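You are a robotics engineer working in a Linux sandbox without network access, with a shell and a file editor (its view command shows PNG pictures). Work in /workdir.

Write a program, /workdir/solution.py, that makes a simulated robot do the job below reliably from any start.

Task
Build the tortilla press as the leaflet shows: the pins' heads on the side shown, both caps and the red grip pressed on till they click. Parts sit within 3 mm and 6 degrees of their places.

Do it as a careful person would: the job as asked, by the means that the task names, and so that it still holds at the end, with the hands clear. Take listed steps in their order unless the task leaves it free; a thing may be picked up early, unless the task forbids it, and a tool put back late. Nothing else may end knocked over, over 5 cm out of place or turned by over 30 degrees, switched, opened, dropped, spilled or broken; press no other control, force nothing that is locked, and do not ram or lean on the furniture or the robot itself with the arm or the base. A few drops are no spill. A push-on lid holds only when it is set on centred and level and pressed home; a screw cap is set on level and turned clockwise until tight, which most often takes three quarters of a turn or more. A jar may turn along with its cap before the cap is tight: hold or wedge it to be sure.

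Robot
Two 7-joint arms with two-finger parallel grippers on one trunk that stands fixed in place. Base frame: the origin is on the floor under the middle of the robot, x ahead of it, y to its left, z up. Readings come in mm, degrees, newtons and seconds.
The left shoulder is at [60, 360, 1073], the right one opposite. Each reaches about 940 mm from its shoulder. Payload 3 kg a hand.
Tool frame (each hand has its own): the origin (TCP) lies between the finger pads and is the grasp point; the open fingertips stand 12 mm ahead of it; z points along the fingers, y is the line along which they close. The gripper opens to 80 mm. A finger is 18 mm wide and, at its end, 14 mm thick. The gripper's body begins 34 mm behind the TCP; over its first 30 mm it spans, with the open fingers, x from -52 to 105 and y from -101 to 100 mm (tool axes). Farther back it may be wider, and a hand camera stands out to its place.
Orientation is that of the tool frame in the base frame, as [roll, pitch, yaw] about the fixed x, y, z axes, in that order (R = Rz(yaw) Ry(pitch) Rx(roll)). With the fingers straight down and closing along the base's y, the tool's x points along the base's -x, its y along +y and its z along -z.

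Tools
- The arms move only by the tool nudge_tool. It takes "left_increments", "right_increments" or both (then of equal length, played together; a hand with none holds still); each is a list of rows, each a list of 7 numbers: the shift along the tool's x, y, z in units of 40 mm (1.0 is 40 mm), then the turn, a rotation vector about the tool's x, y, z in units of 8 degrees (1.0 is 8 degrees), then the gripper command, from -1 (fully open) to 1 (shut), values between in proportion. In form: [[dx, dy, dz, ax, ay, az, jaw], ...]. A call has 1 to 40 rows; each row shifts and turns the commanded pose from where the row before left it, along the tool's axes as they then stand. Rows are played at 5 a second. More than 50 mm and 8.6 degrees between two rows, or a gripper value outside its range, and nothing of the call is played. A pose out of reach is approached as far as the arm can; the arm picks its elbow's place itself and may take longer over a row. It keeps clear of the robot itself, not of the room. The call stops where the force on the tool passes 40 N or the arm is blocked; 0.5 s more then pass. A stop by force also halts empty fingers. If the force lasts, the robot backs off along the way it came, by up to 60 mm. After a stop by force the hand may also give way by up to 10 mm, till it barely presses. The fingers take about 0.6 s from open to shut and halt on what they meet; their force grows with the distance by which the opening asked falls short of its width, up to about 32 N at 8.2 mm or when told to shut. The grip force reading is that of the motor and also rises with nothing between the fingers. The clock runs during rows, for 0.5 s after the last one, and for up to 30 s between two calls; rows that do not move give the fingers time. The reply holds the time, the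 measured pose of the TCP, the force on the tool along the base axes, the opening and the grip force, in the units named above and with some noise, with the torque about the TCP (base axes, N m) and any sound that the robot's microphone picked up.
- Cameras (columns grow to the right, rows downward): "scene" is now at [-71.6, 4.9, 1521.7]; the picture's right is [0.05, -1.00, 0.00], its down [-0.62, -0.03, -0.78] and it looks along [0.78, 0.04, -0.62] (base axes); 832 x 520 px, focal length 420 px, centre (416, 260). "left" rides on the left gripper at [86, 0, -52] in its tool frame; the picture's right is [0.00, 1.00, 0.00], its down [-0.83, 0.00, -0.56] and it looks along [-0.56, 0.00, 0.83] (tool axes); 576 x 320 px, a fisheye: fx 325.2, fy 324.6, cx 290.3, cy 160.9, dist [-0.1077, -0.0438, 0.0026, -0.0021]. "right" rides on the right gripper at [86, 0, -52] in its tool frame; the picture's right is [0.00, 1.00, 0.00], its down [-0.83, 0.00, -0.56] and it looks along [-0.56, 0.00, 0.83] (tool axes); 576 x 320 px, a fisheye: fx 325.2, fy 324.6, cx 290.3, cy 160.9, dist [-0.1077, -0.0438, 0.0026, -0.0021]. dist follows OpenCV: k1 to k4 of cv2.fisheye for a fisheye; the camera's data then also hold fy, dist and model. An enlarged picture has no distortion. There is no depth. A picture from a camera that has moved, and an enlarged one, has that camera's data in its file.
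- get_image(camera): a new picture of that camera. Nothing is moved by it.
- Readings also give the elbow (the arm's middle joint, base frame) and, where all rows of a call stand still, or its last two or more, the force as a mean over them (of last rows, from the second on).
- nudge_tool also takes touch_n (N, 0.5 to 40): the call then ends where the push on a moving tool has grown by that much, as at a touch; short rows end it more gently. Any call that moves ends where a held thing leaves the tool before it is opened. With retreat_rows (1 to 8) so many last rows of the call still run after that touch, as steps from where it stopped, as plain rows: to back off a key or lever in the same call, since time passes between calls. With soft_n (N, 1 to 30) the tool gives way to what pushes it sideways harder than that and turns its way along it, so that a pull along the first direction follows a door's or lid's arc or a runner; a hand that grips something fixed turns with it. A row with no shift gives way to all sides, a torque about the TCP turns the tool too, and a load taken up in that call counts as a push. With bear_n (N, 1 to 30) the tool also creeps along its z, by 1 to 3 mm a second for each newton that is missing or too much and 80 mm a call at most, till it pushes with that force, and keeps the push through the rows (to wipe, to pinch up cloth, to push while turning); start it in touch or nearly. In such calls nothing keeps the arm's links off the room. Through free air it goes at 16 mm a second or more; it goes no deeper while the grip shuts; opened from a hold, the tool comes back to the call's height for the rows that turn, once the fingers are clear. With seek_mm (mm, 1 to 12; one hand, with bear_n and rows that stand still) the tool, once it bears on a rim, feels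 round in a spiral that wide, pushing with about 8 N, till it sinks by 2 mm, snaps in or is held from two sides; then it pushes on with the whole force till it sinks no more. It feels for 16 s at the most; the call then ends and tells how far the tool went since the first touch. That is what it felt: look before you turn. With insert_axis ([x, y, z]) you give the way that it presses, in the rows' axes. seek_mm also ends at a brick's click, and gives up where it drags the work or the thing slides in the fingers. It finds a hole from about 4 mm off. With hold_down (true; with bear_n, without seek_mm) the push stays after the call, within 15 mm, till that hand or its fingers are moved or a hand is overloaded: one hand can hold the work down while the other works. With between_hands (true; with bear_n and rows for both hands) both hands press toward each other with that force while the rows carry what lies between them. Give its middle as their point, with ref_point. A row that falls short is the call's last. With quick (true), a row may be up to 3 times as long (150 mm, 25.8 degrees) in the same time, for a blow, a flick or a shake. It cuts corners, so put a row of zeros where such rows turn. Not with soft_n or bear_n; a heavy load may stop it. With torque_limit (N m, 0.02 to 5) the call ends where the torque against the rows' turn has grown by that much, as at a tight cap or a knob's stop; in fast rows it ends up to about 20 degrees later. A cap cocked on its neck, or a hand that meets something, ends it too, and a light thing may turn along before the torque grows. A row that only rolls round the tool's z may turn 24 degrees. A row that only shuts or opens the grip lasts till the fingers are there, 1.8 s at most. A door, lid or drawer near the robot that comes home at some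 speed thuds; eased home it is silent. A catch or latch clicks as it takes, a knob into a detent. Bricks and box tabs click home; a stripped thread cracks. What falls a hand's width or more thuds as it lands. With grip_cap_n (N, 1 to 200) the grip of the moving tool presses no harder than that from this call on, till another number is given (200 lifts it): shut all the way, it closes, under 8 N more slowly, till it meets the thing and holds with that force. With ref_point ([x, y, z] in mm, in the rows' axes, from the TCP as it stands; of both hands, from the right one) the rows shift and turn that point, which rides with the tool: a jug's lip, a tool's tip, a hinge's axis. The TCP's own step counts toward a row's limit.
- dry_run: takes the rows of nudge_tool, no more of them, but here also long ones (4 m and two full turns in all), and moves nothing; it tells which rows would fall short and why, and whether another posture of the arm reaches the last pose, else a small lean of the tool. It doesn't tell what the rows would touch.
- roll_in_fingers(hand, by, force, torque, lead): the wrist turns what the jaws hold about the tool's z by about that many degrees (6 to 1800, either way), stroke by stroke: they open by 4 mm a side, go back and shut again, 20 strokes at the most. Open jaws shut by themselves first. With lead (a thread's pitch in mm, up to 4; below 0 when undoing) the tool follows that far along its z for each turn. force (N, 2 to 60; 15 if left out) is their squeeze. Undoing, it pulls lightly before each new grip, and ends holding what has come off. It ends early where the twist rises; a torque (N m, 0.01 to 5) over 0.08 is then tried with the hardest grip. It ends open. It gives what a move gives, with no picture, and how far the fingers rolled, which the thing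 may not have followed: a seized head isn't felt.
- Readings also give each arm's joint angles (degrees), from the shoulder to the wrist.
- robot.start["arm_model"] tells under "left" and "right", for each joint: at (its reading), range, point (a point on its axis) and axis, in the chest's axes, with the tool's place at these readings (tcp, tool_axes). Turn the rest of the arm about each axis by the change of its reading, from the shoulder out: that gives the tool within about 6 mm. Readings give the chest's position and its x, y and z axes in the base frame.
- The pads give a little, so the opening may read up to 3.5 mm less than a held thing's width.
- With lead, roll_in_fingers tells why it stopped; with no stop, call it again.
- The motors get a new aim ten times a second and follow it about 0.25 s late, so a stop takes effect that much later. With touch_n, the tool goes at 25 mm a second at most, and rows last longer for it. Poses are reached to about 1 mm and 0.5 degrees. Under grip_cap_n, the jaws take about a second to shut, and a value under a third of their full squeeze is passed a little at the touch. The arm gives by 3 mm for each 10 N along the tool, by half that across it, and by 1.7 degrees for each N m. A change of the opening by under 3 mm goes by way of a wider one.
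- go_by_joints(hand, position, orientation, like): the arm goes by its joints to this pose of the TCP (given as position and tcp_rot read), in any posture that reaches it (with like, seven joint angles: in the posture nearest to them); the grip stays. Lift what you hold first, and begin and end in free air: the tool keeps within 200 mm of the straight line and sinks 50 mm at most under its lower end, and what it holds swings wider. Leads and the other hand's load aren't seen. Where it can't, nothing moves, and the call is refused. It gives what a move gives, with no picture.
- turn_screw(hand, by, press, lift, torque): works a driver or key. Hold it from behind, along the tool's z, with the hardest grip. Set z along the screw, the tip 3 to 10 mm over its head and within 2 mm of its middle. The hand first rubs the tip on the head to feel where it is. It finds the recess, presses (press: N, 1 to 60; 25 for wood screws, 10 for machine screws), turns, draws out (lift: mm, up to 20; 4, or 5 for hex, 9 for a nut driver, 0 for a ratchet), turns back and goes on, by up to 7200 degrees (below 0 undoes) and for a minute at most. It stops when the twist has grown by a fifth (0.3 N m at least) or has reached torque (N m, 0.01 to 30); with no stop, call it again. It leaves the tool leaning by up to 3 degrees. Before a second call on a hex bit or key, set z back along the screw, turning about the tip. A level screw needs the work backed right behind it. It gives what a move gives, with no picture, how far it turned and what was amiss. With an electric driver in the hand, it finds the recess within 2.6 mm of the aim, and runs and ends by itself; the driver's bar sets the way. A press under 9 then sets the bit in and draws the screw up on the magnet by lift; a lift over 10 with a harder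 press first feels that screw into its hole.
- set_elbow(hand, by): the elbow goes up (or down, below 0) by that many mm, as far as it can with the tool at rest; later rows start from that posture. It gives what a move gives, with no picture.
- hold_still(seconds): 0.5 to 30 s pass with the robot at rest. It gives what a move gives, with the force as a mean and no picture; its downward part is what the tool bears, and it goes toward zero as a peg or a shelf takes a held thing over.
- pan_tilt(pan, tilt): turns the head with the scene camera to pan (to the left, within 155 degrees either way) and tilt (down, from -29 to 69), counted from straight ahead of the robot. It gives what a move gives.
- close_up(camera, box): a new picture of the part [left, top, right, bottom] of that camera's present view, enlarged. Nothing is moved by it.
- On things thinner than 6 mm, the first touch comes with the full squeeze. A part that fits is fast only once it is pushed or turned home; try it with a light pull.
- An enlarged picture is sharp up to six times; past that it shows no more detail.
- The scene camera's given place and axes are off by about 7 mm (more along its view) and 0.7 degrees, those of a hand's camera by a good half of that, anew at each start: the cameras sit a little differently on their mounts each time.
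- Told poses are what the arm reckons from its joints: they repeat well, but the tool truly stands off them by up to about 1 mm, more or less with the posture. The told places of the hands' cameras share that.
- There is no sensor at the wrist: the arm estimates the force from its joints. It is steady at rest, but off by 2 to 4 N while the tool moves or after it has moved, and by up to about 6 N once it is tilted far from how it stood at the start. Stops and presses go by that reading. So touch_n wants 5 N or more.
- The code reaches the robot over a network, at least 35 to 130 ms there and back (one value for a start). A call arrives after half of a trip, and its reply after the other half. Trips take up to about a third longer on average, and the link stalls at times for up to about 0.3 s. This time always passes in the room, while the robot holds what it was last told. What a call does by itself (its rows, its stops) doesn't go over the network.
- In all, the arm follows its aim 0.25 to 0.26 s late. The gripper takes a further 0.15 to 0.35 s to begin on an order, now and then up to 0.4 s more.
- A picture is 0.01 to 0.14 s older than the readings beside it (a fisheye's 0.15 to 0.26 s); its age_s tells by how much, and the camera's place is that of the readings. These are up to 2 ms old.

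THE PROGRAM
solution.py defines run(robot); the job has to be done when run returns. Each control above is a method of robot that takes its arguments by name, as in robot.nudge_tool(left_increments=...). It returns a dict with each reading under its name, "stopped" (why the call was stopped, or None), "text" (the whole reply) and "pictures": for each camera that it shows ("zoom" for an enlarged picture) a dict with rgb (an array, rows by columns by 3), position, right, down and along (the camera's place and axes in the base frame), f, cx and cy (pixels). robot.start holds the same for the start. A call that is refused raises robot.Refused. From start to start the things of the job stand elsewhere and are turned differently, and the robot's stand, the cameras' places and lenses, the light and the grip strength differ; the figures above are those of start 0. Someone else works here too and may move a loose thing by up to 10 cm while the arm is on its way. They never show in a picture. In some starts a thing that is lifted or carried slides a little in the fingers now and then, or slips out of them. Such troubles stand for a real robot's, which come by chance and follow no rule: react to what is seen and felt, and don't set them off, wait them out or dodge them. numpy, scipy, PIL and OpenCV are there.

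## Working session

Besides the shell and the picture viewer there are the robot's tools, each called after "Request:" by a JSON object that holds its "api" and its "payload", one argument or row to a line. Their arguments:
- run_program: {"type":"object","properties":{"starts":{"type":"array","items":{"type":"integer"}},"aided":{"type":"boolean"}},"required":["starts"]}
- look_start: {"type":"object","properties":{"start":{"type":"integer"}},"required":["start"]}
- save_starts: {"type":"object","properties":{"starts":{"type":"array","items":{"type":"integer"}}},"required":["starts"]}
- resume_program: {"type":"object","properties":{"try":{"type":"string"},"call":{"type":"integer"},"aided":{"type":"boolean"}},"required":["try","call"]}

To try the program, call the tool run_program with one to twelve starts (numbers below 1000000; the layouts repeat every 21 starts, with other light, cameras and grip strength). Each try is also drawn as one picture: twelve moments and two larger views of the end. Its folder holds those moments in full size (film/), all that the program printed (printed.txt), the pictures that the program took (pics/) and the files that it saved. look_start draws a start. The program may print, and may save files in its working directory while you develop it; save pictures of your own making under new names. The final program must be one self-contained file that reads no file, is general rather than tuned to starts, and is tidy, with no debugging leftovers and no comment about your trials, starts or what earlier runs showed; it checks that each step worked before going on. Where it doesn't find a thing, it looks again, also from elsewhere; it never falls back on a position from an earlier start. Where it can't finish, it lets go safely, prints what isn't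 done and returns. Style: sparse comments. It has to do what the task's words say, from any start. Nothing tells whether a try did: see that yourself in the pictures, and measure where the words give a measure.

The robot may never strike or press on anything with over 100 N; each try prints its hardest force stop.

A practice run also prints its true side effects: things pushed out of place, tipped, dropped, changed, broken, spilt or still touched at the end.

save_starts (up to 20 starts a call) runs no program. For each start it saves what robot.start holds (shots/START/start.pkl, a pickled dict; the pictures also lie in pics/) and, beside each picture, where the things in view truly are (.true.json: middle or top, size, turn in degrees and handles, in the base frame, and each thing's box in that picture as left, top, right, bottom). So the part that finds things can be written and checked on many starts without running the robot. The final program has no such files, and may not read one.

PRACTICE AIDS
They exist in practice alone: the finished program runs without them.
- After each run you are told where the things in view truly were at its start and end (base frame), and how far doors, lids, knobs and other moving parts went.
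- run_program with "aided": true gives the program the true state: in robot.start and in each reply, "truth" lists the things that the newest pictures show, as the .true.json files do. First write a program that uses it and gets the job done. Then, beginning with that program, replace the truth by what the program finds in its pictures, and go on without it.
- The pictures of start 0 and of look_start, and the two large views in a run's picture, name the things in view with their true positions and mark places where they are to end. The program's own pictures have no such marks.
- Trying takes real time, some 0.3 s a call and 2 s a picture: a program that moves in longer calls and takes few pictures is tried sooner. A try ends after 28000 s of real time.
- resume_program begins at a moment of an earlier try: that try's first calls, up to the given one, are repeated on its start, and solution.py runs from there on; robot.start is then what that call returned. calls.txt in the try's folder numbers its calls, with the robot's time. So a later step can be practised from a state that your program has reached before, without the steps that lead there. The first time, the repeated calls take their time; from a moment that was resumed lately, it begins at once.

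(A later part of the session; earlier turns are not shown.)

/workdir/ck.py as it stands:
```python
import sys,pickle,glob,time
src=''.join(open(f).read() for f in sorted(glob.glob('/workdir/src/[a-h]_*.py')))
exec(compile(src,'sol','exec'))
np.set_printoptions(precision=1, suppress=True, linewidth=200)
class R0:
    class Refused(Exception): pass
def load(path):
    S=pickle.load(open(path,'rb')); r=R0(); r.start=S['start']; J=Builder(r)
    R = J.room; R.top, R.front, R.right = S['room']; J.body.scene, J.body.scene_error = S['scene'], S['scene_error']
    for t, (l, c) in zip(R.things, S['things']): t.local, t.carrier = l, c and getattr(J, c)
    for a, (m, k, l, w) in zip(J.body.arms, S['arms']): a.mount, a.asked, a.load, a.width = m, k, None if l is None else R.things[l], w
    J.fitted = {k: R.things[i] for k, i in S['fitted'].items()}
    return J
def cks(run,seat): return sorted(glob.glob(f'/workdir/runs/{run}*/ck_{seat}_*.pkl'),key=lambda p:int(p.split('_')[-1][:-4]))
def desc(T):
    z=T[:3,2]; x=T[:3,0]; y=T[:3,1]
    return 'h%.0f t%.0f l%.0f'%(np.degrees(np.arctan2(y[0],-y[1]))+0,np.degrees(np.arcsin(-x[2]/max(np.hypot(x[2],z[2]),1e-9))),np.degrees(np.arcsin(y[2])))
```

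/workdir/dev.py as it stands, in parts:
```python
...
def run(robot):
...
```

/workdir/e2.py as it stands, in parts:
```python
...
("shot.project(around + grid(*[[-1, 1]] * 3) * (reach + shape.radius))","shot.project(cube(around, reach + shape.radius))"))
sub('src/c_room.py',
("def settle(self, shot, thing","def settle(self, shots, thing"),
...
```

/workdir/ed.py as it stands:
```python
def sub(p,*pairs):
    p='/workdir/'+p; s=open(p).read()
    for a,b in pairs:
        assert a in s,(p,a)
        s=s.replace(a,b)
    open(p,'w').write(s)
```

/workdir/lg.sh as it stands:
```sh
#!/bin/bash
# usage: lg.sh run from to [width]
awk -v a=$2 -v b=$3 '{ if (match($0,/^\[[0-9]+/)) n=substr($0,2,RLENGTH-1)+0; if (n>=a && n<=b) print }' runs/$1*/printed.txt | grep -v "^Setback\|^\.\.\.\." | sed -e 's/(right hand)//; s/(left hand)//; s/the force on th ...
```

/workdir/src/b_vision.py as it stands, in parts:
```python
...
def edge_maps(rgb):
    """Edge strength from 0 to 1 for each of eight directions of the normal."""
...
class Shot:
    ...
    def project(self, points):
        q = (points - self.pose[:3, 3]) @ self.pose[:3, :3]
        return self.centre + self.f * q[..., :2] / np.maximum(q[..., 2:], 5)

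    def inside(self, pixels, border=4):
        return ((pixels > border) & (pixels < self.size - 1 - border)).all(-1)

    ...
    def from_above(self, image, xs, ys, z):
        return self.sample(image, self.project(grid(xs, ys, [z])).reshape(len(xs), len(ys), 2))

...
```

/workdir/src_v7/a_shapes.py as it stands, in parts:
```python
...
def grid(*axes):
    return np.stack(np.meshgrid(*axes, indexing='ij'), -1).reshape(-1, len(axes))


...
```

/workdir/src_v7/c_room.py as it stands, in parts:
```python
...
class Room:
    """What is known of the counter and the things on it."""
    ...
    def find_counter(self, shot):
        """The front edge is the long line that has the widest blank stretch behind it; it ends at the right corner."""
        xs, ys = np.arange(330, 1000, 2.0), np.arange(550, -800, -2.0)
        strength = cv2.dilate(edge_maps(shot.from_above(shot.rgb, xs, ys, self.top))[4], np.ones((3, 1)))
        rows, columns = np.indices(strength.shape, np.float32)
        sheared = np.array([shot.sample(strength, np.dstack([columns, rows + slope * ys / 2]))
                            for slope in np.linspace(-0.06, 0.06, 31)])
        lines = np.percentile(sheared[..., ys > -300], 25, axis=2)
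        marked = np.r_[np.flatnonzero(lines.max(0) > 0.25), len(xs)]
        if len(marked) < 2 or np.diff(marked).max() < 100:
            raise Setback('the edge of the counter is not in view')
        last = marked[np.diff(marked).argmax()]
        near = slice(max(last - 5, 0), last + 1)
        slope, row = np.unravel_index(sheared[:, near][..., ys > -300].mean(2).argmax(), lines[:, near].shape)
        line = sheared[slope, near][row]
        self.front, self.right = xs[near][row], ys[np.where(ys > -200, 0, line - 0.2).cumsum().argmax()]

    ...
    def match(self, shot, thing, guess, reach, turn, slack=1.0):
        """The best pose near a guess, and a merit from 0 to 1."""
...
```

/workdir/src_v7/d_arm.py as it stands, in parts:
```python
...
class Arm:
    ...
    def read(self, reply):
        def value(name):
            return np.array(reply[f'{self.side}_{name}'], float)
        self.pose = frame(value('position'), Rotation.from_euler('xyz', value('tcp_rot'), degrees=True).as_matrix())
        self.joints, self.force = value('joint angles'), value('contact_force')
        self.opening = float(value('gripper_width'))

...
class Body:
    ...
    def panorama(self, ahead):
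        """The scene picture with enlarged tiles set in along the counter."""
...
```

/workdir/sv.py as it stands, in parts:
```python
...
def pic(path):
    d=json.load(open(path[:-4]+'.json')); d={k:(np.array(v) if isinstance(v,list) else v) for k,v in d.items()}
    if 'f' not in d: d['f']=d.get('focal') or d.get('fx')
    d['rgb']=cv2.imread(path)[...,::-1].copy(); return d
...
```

```bash
cd /workdir && ./lg.sh 034_start73 100 322 230 | grep -v "^\[[0-9]* [0-9]*s\] \(fit\|match\|leaflet\|top\|measure\|block\|lever\|plate\|review\|locate\)" | cut -c1-200 | head -190
```

```text
[101 201s] nudge 11 t8 r [ 559.2 -317.2 929. ] F[-0.3 -0.3 0.9] w38.1 
[104 207s] holds cap w 20.8 [-3.5 -0. 4.5] joints [ 7.6 1.6 -0.2 136.8 -17.8 41.1 97.1]
[104 207s] put_down right
[107 218s] nudge 17 t6 r [569.3 -78.9 929.4] F[ 0.5 -0.5 1.2] w20.8 stopped in row 17 : TOUCH
[107 218s] let_go right
[109 222s] pick left cap
[111 228s] go_by_joints
[112 232s] inspect left cap 14
[113 232s] -> [572.3 -75.8 925.5] 44.6 err [ 0.3 -0.8 1.5] yaw 1 tilt 90
[114 235s] inspect left cap 5
[115 235s] -> [571.7 -75.8 925.2] 44.8 err [-0.3 -0.8 1.2] yaw 1 tilt 90
[118 240s] nudge 11 t8 l [568.9 -78.7 929.4] F[-0.1 0.6 2.5] w38.1 
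[121 246s] holds cap w 20.8 [-3.6 -0. 4.8] joints [ 39.9 28.4 4. 97.1 -16.8 55.4 98. ]
[122 250s] nudge 40 l [ 597.3 -7.8 1040.2] F[-2. 0.7 2.6] w0.0 stopped in row 19 : the held thing left the tool; the comma heard: thud, thud, thud
[122 250s] SETBACK the left hand did not get to its place (stopped in row 19 : the held thing left the tool; the commanded pose is now the measured one)
[122 250s] free_hands
[122 250s] SETBACK the cap has slipped out of the hand
[122 250s] let_go left
[125 256s] go_by_joints
[126 261s] overview
[130 261s] base [649.6 54.6 916.2] -2 err [0.4 0.8 2.4] yaw 0 tilt 0
[130 261s] grip [ 635.2 -215.8 929. ] 11 err [-2.8 -0.8 0. ] yaw -24 tilt 90
[130 261s] rest [ 756.4 -303.1 915. ] 52 
[130 261s] cap LOST
[130 261s] cap [ 619.1 -255.9 924.5] -123 err [-2.9 -0.9 0.5] yaw 1 tilt 90
[130 261s] pin [540.1 52.6 978.7] 87 err [ 0.1 -0.7 1.7] yaw 0 tilt 90
[130 261s] pin [ 732.6 -288.6 929.6] 52 err [-2.6 -2.9 -0.4] yaw -31 tilt 90
[131 271s] inspect left base 25 0.7
[134 271s] -> [649.8 52.9 915.3] -2.1 err [ 0.5 -0.9 1.5] yaw -0 tilt 0
[134 271s] error plate True [-1. 0.4 -0. ] 0.29662984446320184 err [-2.2 0.2 -0.2] yaw 1 tilt 0 | base err [ 0.5 -0.9 1.5] yaw -0 tilt 0
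[134 271s] error low pin True [-0.5 -1.9 0.1] 0.7579601712255519 err [-0.2 -0.7 0.7] yaw 1 tilt 90 | base err [ 0.5 -0.9 1.5] yaw -0 tilt 0
[134 271s] STEP low cap cpu 29
[136 280s] inspect right cap 25 0.7
[137 280s] -> [ 623.4 -255. 924.4] -122.5 err [1.4 0. 0.4] yaw 2 tilt 90
[137 280s] draw_out
[138 291s] inspect right cap 14
[139 291s] -> [ 622.6 -255.3 925.3] -122.4 err [ 0.6 -0.3 1.3] yaw 2 tilt 90
[142 300s] nudge 19 t5 r [ 622.1 -255.3 946.3] F[-0.1 -0.7 -0.5] w0.0 stopped in row 19 : TOUCH
[143 305s] nudge 20 {'bear_n': 6} r [ 587.7 -315.3 946.3] F[1.9 0.6 5.3] w0.0 
[145 309s] inspect right cap 25 0.7
[146 309s] -> [ 588.3 -315.2 925.2] -122.5 err [ 0.3 -0.2 1.2] yaw 1 tilt 90
[146 309s] pick right cap
[147 316s] inspect right cap 14
[148 316s] -> [ 588.5 -315.1 925.5] -122.5 err [ 0.5 -0.1 1.5] yaw 1 tilt 90
[149 318s] inspect right cap 5
[150 318s] -> [ 587.9 -315. 925.6] -122.6 err [-0.1 -0. 1.6] yaw 1 tilt 90
[153 324s] nudge 11 t8 r [ 588.8 -313.8 929.7] F[ 2. 0.3 -0.8] w38.1 
[157 330s] holds cap w 20.8 [ 3.4 -0. 2.7] joints [ 3.1 4.3 0.6 134.7 16.7 34.9 -66.6]
[157 330s] put_down right
[160 340s] nudge 18 t6 r [571.8 -96.9 929. ] F[ 1.4 -0.2 -1.1] w20.8 stopped in row 18 : TOUCH
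[160 340s] let_go right
[162 344s] pick left cap
[164 353s] inspect left cap 14
[165 353s] -> [571.3 -99.9 925.3] -90.7 err [-0.7 0.1 1.3] yaw 0 tilt 90
[166 355s] inspect left cap 5
[167 355s] -> [571.4 -99.8 925.3] -90.7 err [-0.6 0.2 1.3] yaw 0 tilt 90
[172 363s] nudge 11 t8 l [572.6 -97. 927.7] F[1.3 0.4 1.7] w38.3 
[176 369s] holds cap w 20.8 [-3. -0. 4.2] joints [ 12.7 36. 35.7 92.4 -23.8 59.2 -35.3]
[177 377s] back_pin right low pin
[182 388s] nudge 15 t8 r [536. -17.8 983.9] F[ 1.7 0.1 -1.5] w0.0 
[183 393s] nudge 24 t6 r [537. -7.6 984.3] F[ 1.5 0.4 -0.6] w0.0 stopped in row 21 : TOUCH
[183 393s] press
[183 393s] slide_in left low cap -3 -5.5
[184 394s] sight left low cap
[187 394s] in base [-25.6 0.4 2.6] r[1.8 0.2 0.3] err [-0.1 -0.3 1.2] yaw -4 tilt 90 | base err [-1. 0.3 0.1] yaw -1 tilt 0
[190 398s] sight left low cap
[193 398s] in base [-17.2 -0.2 0.9] r[1.6 0.2 0. ] err [-0.8 -0.1 0.2] yaw -4 tilt 90 | base err [-0.8 0.3 -0.1] yaw -1 tilt 0
[197 404s] nudge 12 t8 l [541.6 114.1 978.8] F[1.1 1.1 0.3] w20.5 stopped in row 11 : TOUCHc
[199 407s] sight left low cap
[202 407s] in base [-25.7 1. 0.6] r[1.3 0. 0.4] err [-0.3 -0.5 0.9] yaw 1 tilt 90 | base err [-1. 0.5 0. ] yaw -1 tilt 0
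[205 413s] nudge 12 t8 l [541.2 112.4 978.9] F[-1.4 4. 3.4] w20.5 
[206 415s] nudge 15 t7 l [541.4 111.1 978.6] F[-1.2 0.9 1.3] w20.5 stopped in row 8 : TOUCHch
[209 417s] nudge 1 l [541.3 111.4 978.8] F[1.8 7.7 1.7] w20.5 r [537.7 -11.9 984.3] F[ 0.3 -4.1 -0.6] w0.0 
[210 418s] nudge 1 l [541.2 111.3 979.3] F[1. 8.2 1.6] w20.5 r [537.9 -11.9 984.1] F[-0.1 -5.1 -1.2] w0.0 
[211 419s] nudge 1 l [541.3 111.3 978.9] F[ 0.6 10.1 1.7] w20.5 r [537.9 -11.9 984.2] F[-1.1 -7.5 -0.1] w0.0 
[212 420s] nudge 1 l [541.3 111.3 978.9] F[ 0.8 10.2 1.6] w20.5 r [537.9 -11.9 984.2] F[-1.1 -7.3 -0.3] w0.0 
[213 420s] nudge 1 l [541.6 111.1 978.4] F[ 0.5 11.7 2.3] w20.5 r [537.9 -11.9 984.2] F[-1.5 -9.8 -0.3] w0.0 
[214 421s] nudge 1 l [541.4 110.4 978.5] F[ 0.4 13.3 2. ] w20.5 r [538. -11.8 983.9] F[ -1.3 -12.1 -1.3] w0.0 
[215 422s] nudge 1 l [541.8 110.5 978.8] F[ 0.6 12.5 1.7] w20.5 r [537.9 -11.6 983.8] F[ -1.1 -11.5 -1.5] w0.0 
[216 423s] nudge 1 l [541.8 109.2 978. ] F[-0.9 11.9 -1.1] w20.5 r [537.9 -11.6 983.8] F[ -1.1 -11.4 -1.6] w0.0 
[217 424s] nudge 1 l [541.9 109.3 978.1] F[-1. 13.4 0.1] w20.5 r [538.1 -11.6 983.6] F[ -1.6 -13.4 -0.4] w0.0 
[219 426s] nudge 1 l [540.8 104.3 978.5] F[ 1.2 8. -1. ] w18.6 r [537.7 -7.3 983.9] F[ 1.1 -4.8 -0.7] w0.0 
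[221 427s] nudge 1 l [540.9 103.7 978.6] F[ 1.6 8. -0.1] w18.6 r [538.1 -7.3 983.9] F[ 0.7 -6.3 -0.7] w0.0 
[222 428s] nudge 1 l [540.8 103.3 978.7] F[ 1. 10. -0.7] w18.6 r [538.1 -7.2 984.2] F[ 0.8 -6.4 -0.5] w0.0 
[223 429s] nudge 1 l [540.7 103.2 978.7] F[ 0.7 10. -1. ] w18.6 r [538.1 -7.2 984.1] F[ 1. -6.5 -0.5] w0.0 
[224 430s] nudge 1 l [540.8 103. 978.6] F[-0.4 13. -0.8] w18.6 r [538.1 -7.2 984.1] F[ 0.8 -6.6 -0.6] w0.0 
[225 430s] nudge 1 l [540.8 102.9 978.6] F[ 0.1 12.7 -0.8] w18.6 r [538. -7.2 984.1] F[ 0.9 -6.6 -0.7] w0.0 
[226 431s] nudge 1 l [541. 102.8 978.6] F[-0.9 14.6 -0.3] w18.6 r [538. -7.2 984.1] F[ 0.7 -6.7 -0.6] w0.0 
[227 432s] nudge 1 l [541.2 102.7 978.7] F[-2.6 17.4 0.1] w18.6 r [537.9 -7.2 984.1] F[ 0.6 -6.9 -0.8] w0.0 
[228 433s] nudge 1 l [541.2 102.6 978.7] F[-0.4 17.4 0.8] w18.6 r [537.9 -7.2 984.1] F[ 0.2 -6.9 -0.8] w0.0 
[229 433s] nudge 1 l [541.2 102.2 979. ] F[-0.1 18.9 0.9] w18.6 r [538. -7.5 983.9] F[ 0.2 -7.5 -1.2] w0.0 
[230 434s] nudge 1 l [541.2 102. 979. ] F[-0.5 18.4 1.6] w18.6 r [538. -7.5 983.9] F[-0.1 -7.5 -0.9] w0.0 
[231 435s] nudge 1 l [541.4 101.5 979.1] F[-2.5 13. 1.5] w18.6 r [538.1 -7.9 983.8] F[-0.5 -3.6 -1.1] w0.0 
[231 435s] SETBACK the low cap did not click
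[231 435s] free_hands
[231 435s] let_go right
[235 444s] put_down left
[239 461s] nudge 20 t6 l [596.5 198.9 929.1] F[ 0. -0.4 2.5] w18.6 stopped in row 20 : TOUCHc
[239 461s] let_go left
[241 464s] let_go left
[244 474s] overview
[248 474s] base [685.6 50.1 915. ] -5 err [-0.6 -0.9 1.2] yaw -0 tilt 0
[248 474s] grip [ 635.2 -215.8 929. ] 11 err [-2.8 -0.8 0. ] yaw -24 tilt 90
[248 474s] rest [ 756.4 -303.1 915. ] 52 
[248 474s] cap LOST
[248 474s] cap [597. 200. 924.5] 90 err [-5. 0. 0.5] yaw -0 tilt 90
[248 474s] pin [576. 57.6 977.6] 85 err [-1. 7.3 0.6] yaw 0 tilt 90
[248 474s] pin [ 732.6 -288.6 929.6] 52 err [-2.6 -2.9 -0.4] yaw -31 tilt 90
[249 486s] inspect left base 25 0.7
[252 486s] -> [686. 49.4 915.4] -5.4 err [-0.2 -1.5 1.6] yaw -0 tilt 0
[252 486s] error plate True [-1. -0.8 -0. ] 0.7018707746624029 err [-2. -0.5 -0.1] yaw -1 tilt 0 | base err [-0.2 -1.5 1.6] yaw -0 tilt 0
[252 486s] error low pin True [ 0.5 -6.9 0.1] 1.2412613623800581 err [-0.3 -0.3 0.9] yaw -0 tilt 90 | base err [-0.2 -1.5 1.6] yaw -0 tilt 0
[252 486s] STEP low cap cpu 56
[252 486s] slide_base 0 57.807396050273354
[253 492s] inspect left base 10
[255 492s] -> [686.3 50.8 914.5] -5.4 err [-0.3 -0.2 0.7] yaw -0 tilt 0
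[257 497s] nudge 12 t8 l [790.7 41.5 997.7] F[-0.9 -0.2 0.7] w79.7 
[260 504s] nudge 12 l [750.3 59.5 999.1] F[9. 0.2 1.8] w65.9 
[260 504s] let_go left
[263 511s] inspect left base 25 0.7
[266 511s] -> [646.5 58.3 915.6] -0.5 err [ 0.3 -1.5 1.8] yaw -0 tilt 0
[266 511s] pick left cap
[267 515s] inspect left cap 14
[268 515s] -> [601.9 199.5 924.9] 90.4 err [-0.1 -0.5 0.9] yaw 0 tilt 90
[269 518s] inspect left cap 5
[270 518s] -> [601.6 199.5 925.1] 90.4 err [-0.4 -0.5 1.1] yaw 0 tilt 90
[273 523s] nudge 11 t8 l [601.7 196.1 928.1] F[-0.3 0.2 2.2] w38.1 
[276 528s] holds cap w 20.8 [-3.3 -0. 2.9] joints [ 2.4 12.1 14.8 122.4 -4.3 46.2 110.5]
[278 538s] back_pin right low pin
[283 549s] nudge 15 t8 r [535.5 -21.8 983.9] F[ 2.3 1.3 -0.4] w0.0 
[284 556s] nudge 31 t6 r [535. -5.2 985.3] F[1.7 1. 0.4] w0.0 stopped in row 31 : TOUCH
[284 556s] press
[284 556s] slide_in left low cap -3 -5.5
[285 557s] sight left low cap
[288 557s] in base [-28.9 -0.2 0.1] r[7.5 0.1 0.1] err [-0.4 -0.3 0.9] yaw -1 tilt 90 | base err [-0.6 -2.6 1.8] yaw -0 tilt 0
[292 564s] nudge 13 t8 l [537. 107.8 980.7] F[1.1 2.2 2.9] w20.8 
[293 567s] nudge 11 t7 l [536.3 105.7 981. ] F[1.7 5.3 4.8] w20.8 heard: snap
[296 574s] let_go left base 70
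[299 579s] error low cap True [0.1 0. 0.3] 0.3735283428633869 err [-0.3 -0.5 1. ] yaw -0 tilt 90 | base err [-0.7 -2.1 1.7] yaw -1 tilt 0
[299 579s] STEP block cpu 58
[300 583s] inspect left base 25 0.7
[303 583s] -> [646.5 58.3 915.2] -0.5 err [ 0.4 -1.5 1.4] yaw -0 tilt 0
[303 583s] error plate True [-1. -0.9 -0. ] 0.6654675187369246 err [-2.4 -1.2 -0.2] yaw -0 tilt 0 | base err [ 0.4 -1.5 1.4] yaw -0 tilt 0
[303 583s] error low pin True [ 0.3 -0.7 0.1] 1.7229454155742725 err [ 0.5 -0.3 0.8] yaw 0 tilt 90 | base err [ 0.4 -1.5 1.4] yaw -0 tilt 0
[303 583s] error low cap True [-2.3 -0.4 0.2] 0.7254856880017718 err [-1.7 -0.3 0.4] yaw 0 tilt 90 | base err [ 0.4 -1.5 1.4] yaw -0 tilt 0
[303 583s] look_about block
[305 590s] nudge 16 r [ 463.4 -426.4 1222.6] F[-0.5 5. 0. ] w79.9 stopped in row 8 : the force on the tool passed its limit 
[305 590s] SETBACK the right hand did not get to its place (stopped in row 8 : the force on the tool passed its limit at 46 N (the readings are from after the stop); the commanded pose is now the meas
[305 590s] DRIFT right [ 0.1 -27.8 -7.1 124.2 -4.2 82.7 -36.4] planned [-32.9 7.6 -0. 98. -0. 74.4 -32.9] gap 368
[305 590s] free_hands
[306 592s] overview
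[310 592s] base [646.5 58.3 915.2] -0 err [ 0.4 -1.5 1.4] yaw -0 tilt 0
[310 592s] grip [ 635.2 -215.8 929. ] 11 err [-2.8 -0.8 0. ] yaw -24 tilt 90
[310 592s] rest [ 756.4 -303.1 915. ] 52 
[310 592s] cap LOST
[310 592s] cap [535.3 102.7 977.4] -90 err [-1.7 -0.3 0.4] yaw 0 tilt 90
[310 592s] pin [537.5 56.1 977.8] 90 err [ 0.5 -0.3 0.8] yaw 0 tilt 90
[310 592s] pin [ 732.6 -288.6 929.6] 52 err [-2.6 -2.9 -0.4] yaw -31 tilt 90
[311 602s] inspect left base 25 0.7
[314 602s] -> [646.5 58.2 915.3] -0.5 err [ 0.4 -1.7 1.5] yaw -0 tilt 0
[314 602s] error plate True [-1. -0.5 -0. ] 0.5898089414709039 err [-2.4 -1.1 -0.2] yaw -0 tilt 0 | base err [ 0.4 -1.7 1.5] yaw -0 tilt 0
[314 602s] error low pin True [ 0.1 -0.4 0.1] 1.905510847908049 err [ 0.4 -0.2 0.9] yaw 0 tilt 90 | base err [ 0.4 -1.7 1.5] yaw -0 tilt 0
[314 602s] error low cap True [-0.1 -0. 0.2] 0.5935463440279488 err [ 0.6 -0.2 0.6] yaw 0 tilt 90 | base err [ 0.4 -1.7 1.5] yaw -0 tilt 0
[314 602s] STEP block cpu 66
[315 604s] inspect left base 25 0.7
[318 604s] -> [646.6 58.2 915.4] -0.6 err [ 0.4 -1.7 1.6] yaw -1 tilt 0
[318 604s] error plate True [-1. -0.8 -0. ] 0.594400872328555 err [-2.4 -1.2 -0. ] yaw -0 tilt 0 | base err [ 0.4 -1.7 1.6] yaw -1 tilt 0
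[318 604s] error low pin True [ 0. -0.8 0.1] 2.1904885471570057 err [ 0.3 -0.4 0.8] yaw 0 tilt 90 | base err [ 0.4 -1.7 1.6] yaw -1 tilt 0
[318 604s] error low cap True [-2.3 -0.3 -0.1] 0.7617251536390119 err [-1.6 -0.2 0.3] yaw 0 tilt 90 | base err [ 0.4 -1.7 1.6] yaw -1 tilt 0
[318 604s] look_about block
[320 611s] nudge 16 r [ 461.8 -425.5 1224.7] F[-0.7 5.5 1. ] w79.9 stopped in row 7 : the force on the tool passed its limit 
[320 611s] SETBACK the right hand did not get to its place (stopped in row 7 : the force on the tool passed its limit at 40 N (the readings are from after the stop); the commanded pose is now the meas
[320 611s] DRIFT right [ 0.9 -27.3 -8.2 123.1 -3.1 84.4 -38.1] planned [-32.9 7.6 -0. 98. -0. 74.4 -32.9] gap 364
[320 611s] free_hands
[321 613s] overview
```

```bash
cd /workdir && ./lg.sh 034_start73 0 20 200 | grep -v "fit\|match" | head -30; ./lg.sh 034_start73 177 208 200 | grep -v best_fit;  python3 - <<'EOF'
import pickle,numpy as np
np.set_printoptions(precision=1,suppress=True,linewidth=200)
m,moves=pickle.load(open('/workdir/runs/034_start73/moves.pkl','rb'))
for n,b,k,a,st in moves:
    if 183<=n<=210: print(n,[x for x in k if 'incr' in x],a[0][1][:3,3],a[1][1][:3,3],(st or '')[:30])
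EOF
python3 vf.py 034_start73 193 191 202 200
```

```text
[0 0s] first_look 0
[2 4s] pan_tilt
[8 4s] locate base
[9 12s] inspect left base 25 3
[12 12s] -> [760.3 11. 915. ] -1.7 err [ 0.1 -1.8 1.2] yaw -1 tilt 0
[12 12s] top 915.0 front 502.0 right -798.0
[12 12s] leaflet [789.3 358.7 916.3] 1 err [ 7.4 -1.3 0.3] yaw 1 tilt 0
[12 12s] base [760.3 11. 915. ] -2 err [ 0.1 -1.8 1.2] yaw -1 tilt 0
[12 12s] plate [642.4 261.7 915. ] 11 err [ 0.3 -0.2 -0. ] yaw -1 tilt 0
[12 12s] block LOST
[12 12s] lever [ 736.4 -134.2 926. ] -1 err [-1.6 -1.2 0. ] yaw -0 tilt 90
[12 12s] grip [ 583.5 -199.6 929. ] 12 err [-2.5 -0.6 0. ] yaw -1 tilt 90
[12 12s] rest [ 754.1 -306.2 915. ] 51 err [-1.9 -2.1 0.3] yaw -1 tilt 0
[12 12s] cap [ 557. -321.3 924.5] -77 err [-4. -0.3 0.5] yaw 0 tilt 90
[12 12s] cap [ 619.1 -255.9 924.5] -123 err [-2.9 -0.9 0.5] yaw 1 tilt 90
[12 12s] pin [ 776.3 -323.5 929.9] 51 err [-2.9 -3.8 -0.1] yaw -1 tilt 90
[12 12s] pin [ 732.6 -288.6 929.6] 52 err [-1.6 -2.9 -0.4] yaw -0 tilt 90
[12 12s] STEP plate cpu 12
[12 12s] pick left plate
[13 24s] inspect left plate 14
[15 24s] -> [642.2 261.3 915.2] 10.9 err [ 0.1 -0.7 0.2] yaw -1 tilt 0
[16 27s] inspect left plate 5
[18 27s] -> [641.9 261.4 914.9] 11.0 err [-0.1 -0.5 -0.1] yaw -1 tilt 0
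[177 377s] back_pin right low pin
[179 380s] fit refit base [179] 0.75 moved [-0.1 2.7 0.3] [-0. -0. 0.]
[182 388s] nudge 15 t8 r [536. -17.8 983.9] F[ 1.7 0.1 -1.5] w0.0 
[183 393s] nudge 24 t6 r [537. -7.6 984.3] F[ 1.5 0.4 -0.6] w0.0 stopped in row 21 : TOUCH
[183 393s] press
[183 393s] slide_in left low cap -3 -5.5
[184 394s] sight left low cap
[185 394s] fit refit base [185] 0.64 moved [-1.4 -1.6 -1.6] [ 0. -0. -0.7]
[186 394s] fit sight base [186] 0.79 moved [ 0.6 -1.3 0.1] [-0.1 -0.4 -0.5]
[187 394s] in base [-25.6 0.4 2.6] r[1.8 0.2 0.3] err [-0.1 -0.3 1.2] yaw -4 tilt 90 | base err [-1. 0.3 0.1] yaw -1 tilt 0
[190 398s] sight left low cap
[191 398s] fit refit base [191] 0.64 moved [ 0.2 0.1 -0.3] [ 0. -0. -0.2]
[192 398s] fit sight base [192] 0.79 moved [ 0.7 -1.3 0.1] [-0.1 -0.4 -0.8]
[193 398s] in base [-17.2 -0.2 0.9] r[1.6 0.2 0. ] err [-0.8 -0.1 0.2] yaw -4 tilt 90 | base err [-0.8 0.3 -0.1] yaw -1 tilt 0
[197 404s] nudge 12 t8 l [541.6 114.1 978.8] F[1.1 1.1 0.3] w20.5 stopped in row 11 : TOUCHc
[199 407s] sight left low cap
[200 407s] fit refit base [200] 0.66 moved [-0.1 0.2 0.2] [ 0. -0.1 -0. ]
[201 407s] fit sight base [201] 0.80 moved [ 1. -1.3 0.2] [-0.2 -0.4 -0.8]
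[202 407s] in base [-25.7 1. 0.6] r[1.3 0. 0.4] err [-0.3 -0.5 0.9] yaw 1 tilt 90 | base err [-1. 0.5 0. ] yaw -1 tilt 0
[205 413s] nudge 12 t8 l [541.2 112.4 978.9] F[-1.4 4. 3.4] w20.5 
[206 415s] nudge 15 t7 l [541.4 111.1 978.6] F[-1.2 0.9 1.3] w20.5 stopped in row 8 : TOUCHch
183 ['right_increments'] [543.9 154.4 980.3] [537.   -7.6 984.3] stopped in row 21 (right hand)
184 ['left_increments'] [542.4 131.8 981.7] [535.7  -7.7 984.3] 
188 ['left_increments'] [541.5 124.7 978.7] [535.7  -7.6 984.2] 
189 ['left_increments'] [541.6 124.8 978.6] [535.7  -7.7 984.2] 
190 ['left_increments'] [541.8 124.  979.7] [535.7  -7.7 984.2] 
194 ['left_increments'] [541.6 125.  978.9] [535.7  -7.6 984.3] 
195 ['left_increments'] [542.7 125.1 978.5] [535.6  -7.6 984.3] 
196 ['left_increments'] [541.9 124.3 978.5] [535.7  -7.6 984.2] 
197 ['left_increments'] [541.6 114.1 978.8] [536.5  -9.3 984.4] stopped in row 11 (left hand):
198 ['left_increments'] [541.3 125.3 978.3] [536.5  -9.1 984.3] 
199 ['left_increments'] [543.3 132.7 979.4] [536.5  -9.1 984.3] 
203 ['left_increments'] [541.8 124.6 978.3] [536.6  -9.1 984.3] 
204 ['left_increments'] [542.  124.7 979.1] [536.6  -9.2 984.3] 
205 ['left_increments'] [541.2 112.4 978.9] [537.  -11.2 984.2] 
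206 ['left_increments'] [541.4 111.1 978.6] [537.3 -12.7 984.2] stopped in row 8 (left hand): 
207 ['left_increments', 'right_increments'] [541.6 111.2 978.9] [537.3 -12.6 984.2] 
208 ['left_increments', 'right_increments'] [541.7 111.5 978.7] [537.4 -12.2 984.2] 
209 ['left_increments', 'right_increments'] [541.3 111.4 978.8] [537.7 -11.9 984.3] 
210 ['left_increments', 'right_increments'] [541.2 111.3 979.3] [537.9 -11.9 984.1] 
```

View /workdir/pics/a.png

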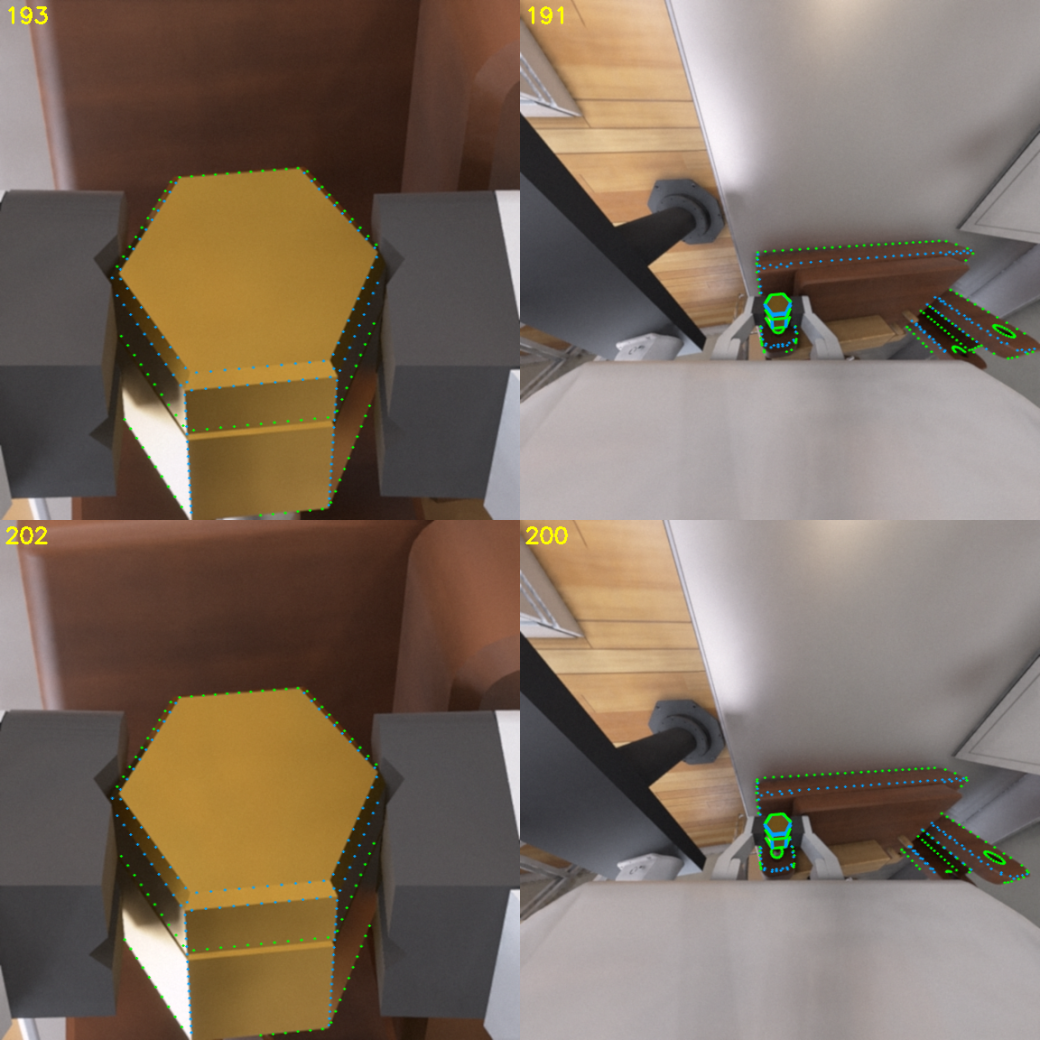

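```bash
cd /workdir && ls runs/034_start73/pics | head -12; grep -H " top " runs/03[24]*/printed.txt | awk -F'[:/ ]+' '{print $2, $(NF-4), $(NF-2), $NF}' | sort -u -k1,1 | column -c 200; cat sv.py
```

```text
000_left.json
000_left.png
000_right.json
000_right.png
000_scene.json
000_scene.png
003_zoom.json
003_zoom.png
004_zoom.json
004_zoom.png
005_scene.json
005_scene.png
exec(open('/workdir/ck.py').read())
import json,t2,os
from multiprocessing import Pool
def pic(path):
    d=json.load(open(path[:-4]+'.json')); d={k:(np.array(v) if isinstance(v,list) else v) for k,v in d.items()}
    if 'f' not in d: d['f']=d.get('focal') or d.get('fx')
    d['rgb']=cv2.imread(path)[...,::-1].copy(); return d
def one(a):
    run,slack=a; n=int(run.split('start')[-1])
    J=load(cks(run.split('/')[-1],'plate')[0]); base=J.room.base.pose; top=J.room.top
    sc=sorted(glob.glob(run+'/pics/*_scene.png'))[1]; k=int(os.path.basename(sc)[:3]); q=[{'scene':pic(sc)}]+[{'zoom':pic(f'{run}/pics/{k+i:03d}_zoom.png')} for i in (1,2,3)]
    J.body.call=lambda *a,**k:{'pictures':q.pop(0)}; J.body.scene_error=np.eye(4)
    shot=J.body.panorama(750); room=Room(); room.find_counter(shot); room.find(shot,room.leaflet,10); room.find(shot,room.base,10)
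    seen=room.base.pose; room.base.pose=base; room.top=top; shot.pose=shot.pose@room.register(shot,seen); room.find_counter(shot); room.find(shot,room.leaflet,2); room.survey(shot,slack)
    tr=t2.load(n%21)[1]; out=[]
    for t in room.things[2:]:
        if t.kind in tr:
            if t.local is None: out.append((t.kind,np.full(3,99.))); continue
            e=min((t.pose[:3,3]-T[:3,3] for T in tr[t.kind]),key=norm); out.append((t.kind,e))
    return n,slack,out
if __name__=='__main__':
    runs=sorted(sum([glob.glob(f'/workdir/runs/{p}_start*') for p in sys.argv[1].split(',')],[]))
    for slack in map(float,sys.argv[2:]):
        R=Pool(2).map(one,[(r,slack) for r in runs]); E=np.array([e for _,_,o in R for _,e in o])
        print(slack,'rms',np.sqrt((E[norm(E,axis=1)<20]**2).mean(0)),[(n,k,e.round(0).tolist()) for n,_,o in R for k,e in o if norm(e)>5])bash: column: command not found
```

```bash
cd /workdir && for r in runs/02[129]* runs/03[24]*; do n=${r##*start}; echo "$((n%21)) $n $(grep -m1 ' top ' $r/printed.txt | awk '{print $4,$6,$8}') $(grep -m14 -A12 ' top ' $r/printed.txt | head -12 | grep LOST | awk '{print $3}' | tr '\n' ' ')"; done | sort -n | awk '{k=$1; $1=""; a[k]=a[k] " |" $0} END{for(i=0;i<21;i++) print i, a[i]}'; python3 - <<'EOF'
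import cv2,numpy as np
a=cv2.imread('/workdir/runs/034_start73/pics/005_scene.png'); cv2.imwrite('/workdir/pics/a.png',cv2.resize(a,None,fx=1.7,fy=1.7,interpolation=cv2.INTER_CUBIC))
EOF
```

```text
0  | 42 915.1 502.0 -508.0 | 63 915.6 502.0 -506.0
1  | 22 915.5 500.0 -554.0 | 43 914.6 504.0 -558.0 | 64 914.6 500.0 -558.0
2  | 23 915.1 502.0 -410.0 | 44 915.4 502.0 -408.0 | 65 915.5 502.0 -406.0
3  | 24 914.9 502.0 -408.0 | 45 915.5 502.0 -406.0 | 45 915.7 502.0 -408.0 | 66 915.3 502.0 -408.0 | 66 915.4 502.0 -408.0
4  | 25 915.6 550.0 -410.0 | 46 915.3 550.0 -408.0 | 67 915.8 550.0 -408.0 | 67 916.0 552.0 -412.0
5  | 26 915.9 504.0 -406.0 | 47 915.9 500.0 -410.0 | 68 915.8 500.0 -408.0
6  | 27 915.6 502.0 -556.0 | 48 916.3 502.0 -560.0 | 69 914.8 500.0 -546.0 | 69 915.1 500.0 -546.0
7  | 28 916.4 500.0 -460.0 | 49 916.0 500.0 -456.0 | 70 916.0 504.0 -460.0
8  | 29 916.1 552.0 -798.0 | 50 915.9 552.0 -456.0 | 71 914.9 552.0 -458.0
9  | 51 915.2 502.0 -458.0 | 72 915.3 504.0 -454.0
10  | 31 915.2 500.0 -462.0 | 52 914.9 502.0 -460.0 | 73 915.0 502.0 -798.0 block
11  | 32 915.8 502.0 -404.0 | 53 915.2 504.0 -410.0 | 74 916.5 502.0 -402.0
12  | 33 915.5 502.0 -356.0 | 33 915.7 502.0 -356.0 | 54 915.8 502.0 -356.0 | 75 916.1 502.0 -360.0
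13  | 55 914.4 602.0 -512.0 | 55 914.7 602.0 -508.0 | 76 915.7 602.0 -508.0
14  | 35 914.4 502.0 -456.0 | 56 916.0 502.0 -798.0 | 77 914.9 502.0 -460.0
15  | 36 915.6 502.0 -456.0 | 57 916.4 498.0 -458.0
16  | 37 915.7 502.0 -510.0 | 58 915.6 502.0 -502.0
17  | 38 915.3 500.0 -358.0 | 59 916.1 502.0 -354.0
18  | 39 914.9 502.0 -504.0 | 39 915.9 502.0 -504.0 | 60 914.4 502.0 -510.0
19  | 40 914.3 502.0 -454.0 | 61 915.5 500.0 -456.0 | 61 915.8 500.0 -456.0
20 
```

View /workdir/pics/a.png

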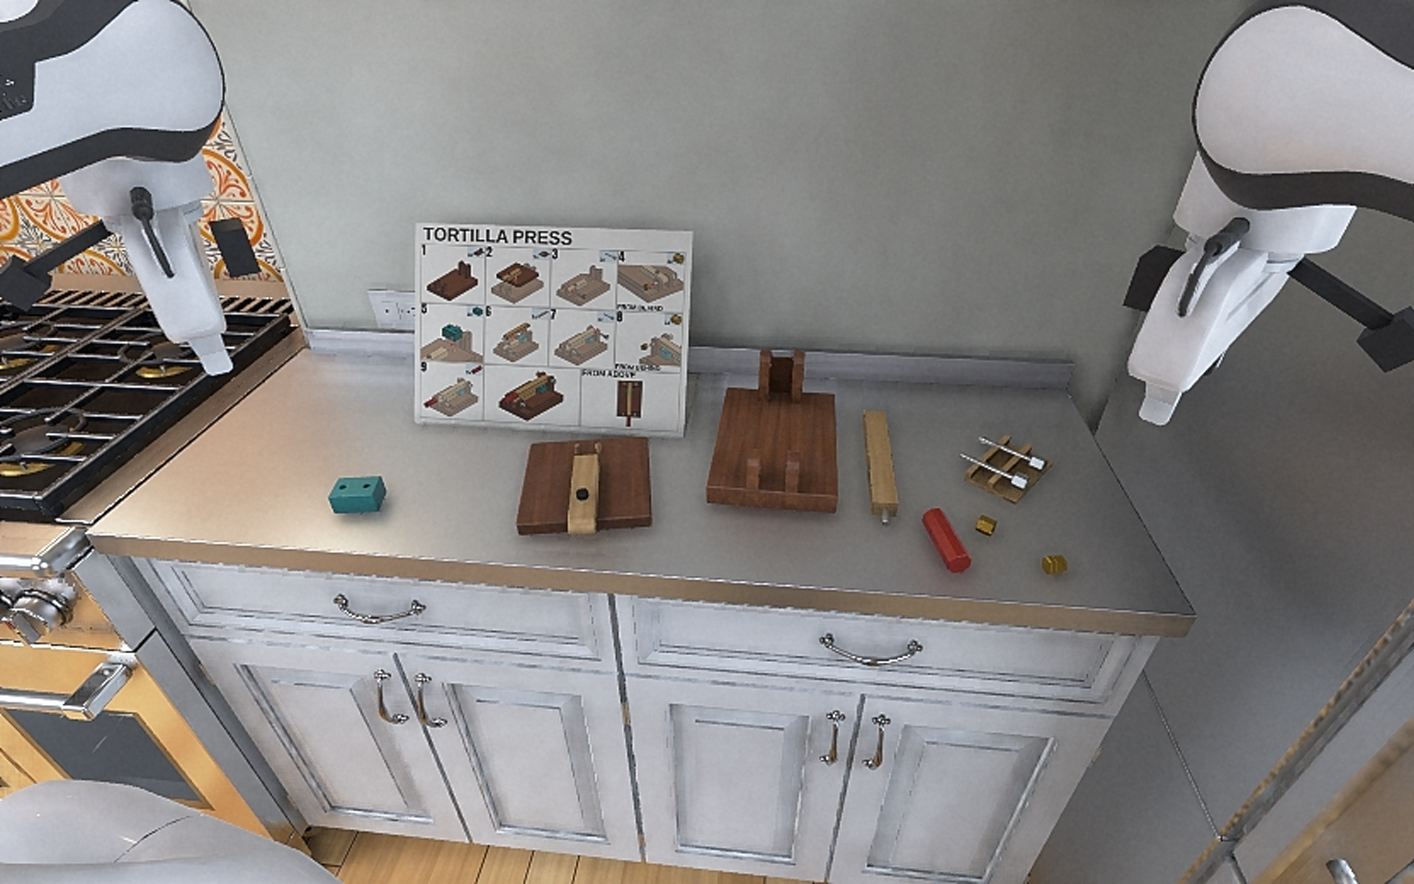

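```bash
cd /workdir && cat > fc.py <<'EOF'
exec(open('/workdir/sv.py').read().split('def one')[0])
def pano(run):
    J=load(cks(run.split('/')[-1],'plate')[0])
    sc=sorted(glob.glob(run+'/pics/*_scene.png'))[1]; k=int(os.path.basename(sc)[:3]); q=[{'scene':pic(sc)}]+[{'zoom':pic(f'{run}/pics/{k+i:03d}_zoom.png')} for i in (1,2,3)]
    J.body.call=lambda *a,**k:{'pictures':q.pop(0)}
    err=J.body.scene_error; shot=J.body.panorama(750); return J,shot,err
if __name__=='__main__':
    ims=[]
    for r in sys.argv[1:]:
        J,shot,err=pano(glob.glob(f'/workdir/runs/{r}')[0])
        xs,ys=np.arange(440,620,2.0),np.arange(-100,-800,-2.0)
        v=shot.from_above(shot.rgb,xs,ys,915); s=cv2.dilate(edge_maps(v)[4],np.ones((3,1)))
        ims.append(np.hstack([v,np.dstack([s*255]*3).astype(np.uint8)]))
    cv2.imwrite('pics/a.png',cv2.resize(np.vstack(ims)[...,::-1],None,fx=2,fy=2))
EOF
python3 fc.py 034_start73 029_start56 021_start29 029_start52
```

```text
(no output)
```

View /workdir/pics/a.png

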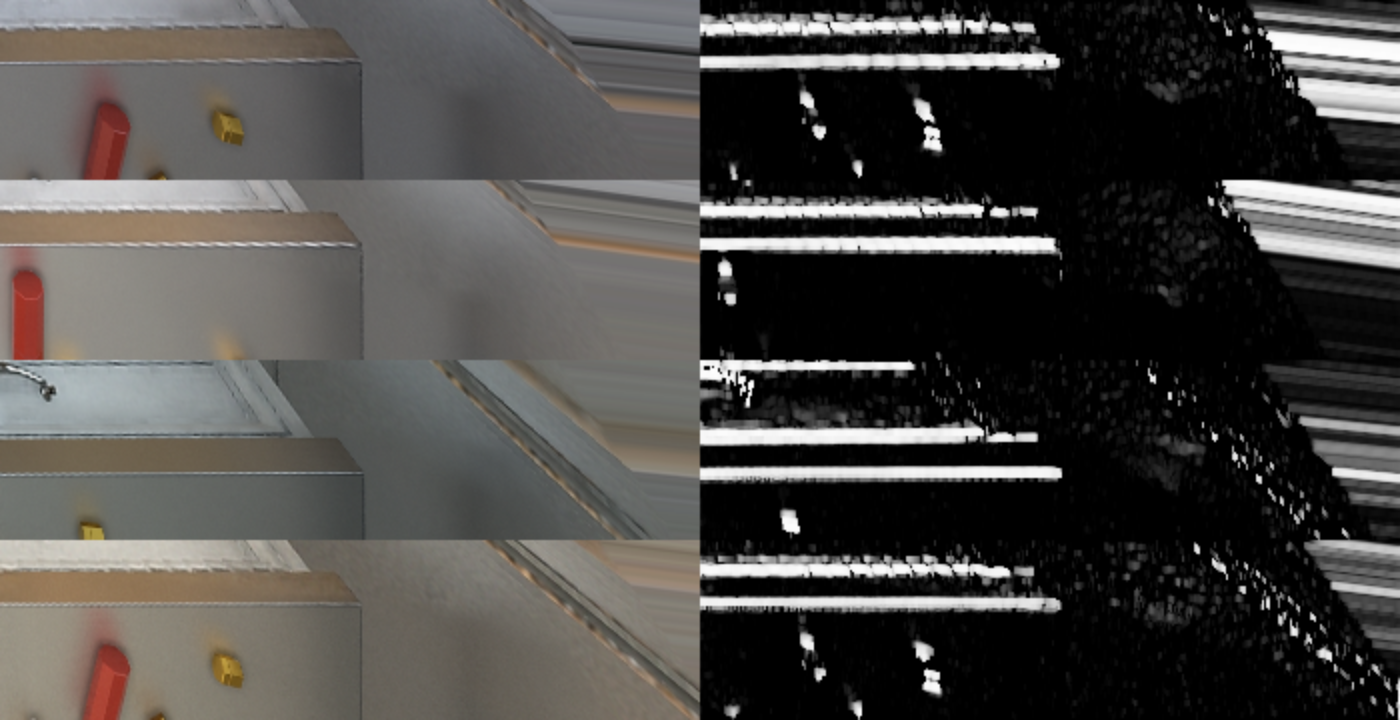

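```bash
cd /workdir && python3 - <<'EOF'
from ed import sub
sub('src/c_room.py',("""        rows, columns = np.indices(strength.shape, np.float32)
""","""        strength *= shot.inside(shot.project(grid(xs, ys, [self.top]))).reshape(strength.shape)
        rows, columns = np.indices(strength.shape, np.float32)
"""))
EOF
cat > fc2.py <<'EOF'
exec(open('/workdir/fc.py').read().split("if __name__=='__main__':\n    ims")[0])
def one(run):
    try:
        J,shot,err=pano(run); R=Room(); R.top=J.room.top; R.find_counter(shot); return f"{run[-11:]} {R.front-J.room.front:.0f} {R.right-J.room.right:.0f}"
    except Exception as e: return run[-11:]+' '+repr(e)[:30]
runs=sorted(sum([glob.glob(f'/workdir/runs/{p}_start*') for p in '021 022 029 032 034'.split()],[]))
print(' | '.join(r for r in Pool(2).map(one,runs) if not r.endswith(' 0 0')))
EOF
python3 fc2.py
cat > zs.py <<'EOF'
import re,glob,numpy as np
np.set_printoptions(precision=2,suppress=True)
D={}
for run in sorted(glob.glob('runs/029*')+glob.glob('runs/032*')+glob.glob('runs/034*')):
    top=None; last={}
    for l in open(run+'/printed.txt'):
        m=re.match(r'\[\d+ \d+s\]\s+top (\S+)',l)
        if m and top is None: top=float(m.group(1))
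        m=re.match(r'\[(\d+) \d+s\] sight (\w+) (.*)',l)
        if m: seat=m.group(3)
        m=re.match(r'\[(\d+) \d+s\]\s+in base \[(.*?)\] r\[(.*?)\] err \[(.*?)\] yaw (\S+) tilt (\S+) \| base err \[(.*?)\]',l)
        if m: last[seat]=(np.array(m.group(4).split(),float),np.array(m.group(7).split(),float),top)
    for s,v in last.items(): D.setdefault(s,[]).append(v)
for s,V in D.items():
    p=np.array([v[0] for v in V]); b=np.array([v[1] for v in V])-[0,0,1.2]; t=np.array([v[2] for v in V])-915
    ok=(abs(p).max(1)<4)&(abs(b).max(1)<5); p,b,t=p[ok],b[ok],t[ok]
    f=lambda e:f'{e.mean():.2f}±{e.std():.2f}'
    print(f'{s:9s} n{len(p)} part z',f(p[:,2]),'base z',f(b[:,2]),'rel',f(p[:,2]-b[:,2]),'vs top',f(p[:,2]-t),'half',f(p[:,2]-b[:,2]/2),'| x part',f(p[:,0]),'rel',f(p[:,0]-b[:,0]),'| y part',f(p[:,1]),'rel',f(p[:,1]-b[:,1]))
EOF
python3 zs.py
```

```text
021_start29 0 338 | 029_start56 0 346 | 034_start73 0 340
plate     n36 part z 0.44±0.42 base z 0.46±0.49 rel -0.03±0.52 vs top -0.02±0.56 half 0.20±0.40 | x part 0.03±0.41 rel -0.08±0.75 | y part 0.03±0.46 rel 0.12±0.62
low pin   n36 part z 0.71±0.53 base z 0.87±0.63 rel -0.16±0.49 vs top 0.25±0.67 half 0.27±0.41 | x part -0.12±0.50 rel -0.10±0.54 | y part -0.42±0.68 rel -1.17±0.98
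low cap   n35 part z 0.94±0.51 base z 0.75±0.38 rel 0.18±0.51 vs top 0.45±0.69 half 0.56±0.47 | x part -0.06±0.38 rel -0.28±0.72 | y part 0.18±0.67 rel 0.59±0.72
block     n34 part z 0.69±0.42 base z 0.73±0.52 rel -0.04±0.40 vs top 0.19±0.67 half 0.33±0.31 | x part -0.32±0.49 rel 0.22±0.51 | y part 0.05±0.48 rel 0.04±0.56
lever     n34 part z 0.79±0.59 base z 0.52±0.44 rel 0.26±0.51 vs top 0.29±0.73 half 0.53±0.50 | x part 0.08±0.49 rel -0.01±0.73 | y part 0.10±0.46 rel 0.06±0.51
high pin  n34 part z 0.51±0.73 base z 0.50±0.59 rel 0.01±0.47 vs top 0.01±0.83 half 0.26±0.54 | x part 0.12±0.48 rel 0.40±0.54 | y part 0.39±0.72 rel -1.19±0.91
high cap  n33 part z 1.02±0.75 base z 0.66±0.71 rel 0.36±1.05 vs top 0.50±0.79 half 0.69±0.84 | x part -0.07±0.34 rel 0.41±0.59 | y part 0.45±1.25 rel -0.92±1.57
grip      n32 part z 0.74±0.54 base z 0.77±0.49 rel -0.03±0.45 vs top 0.23±0.67 half 0.35±0.43 | x part 0.12±0.42 rel -0.76±0.47 | y part -0.06±0.38 rel 0.18±0.59
```

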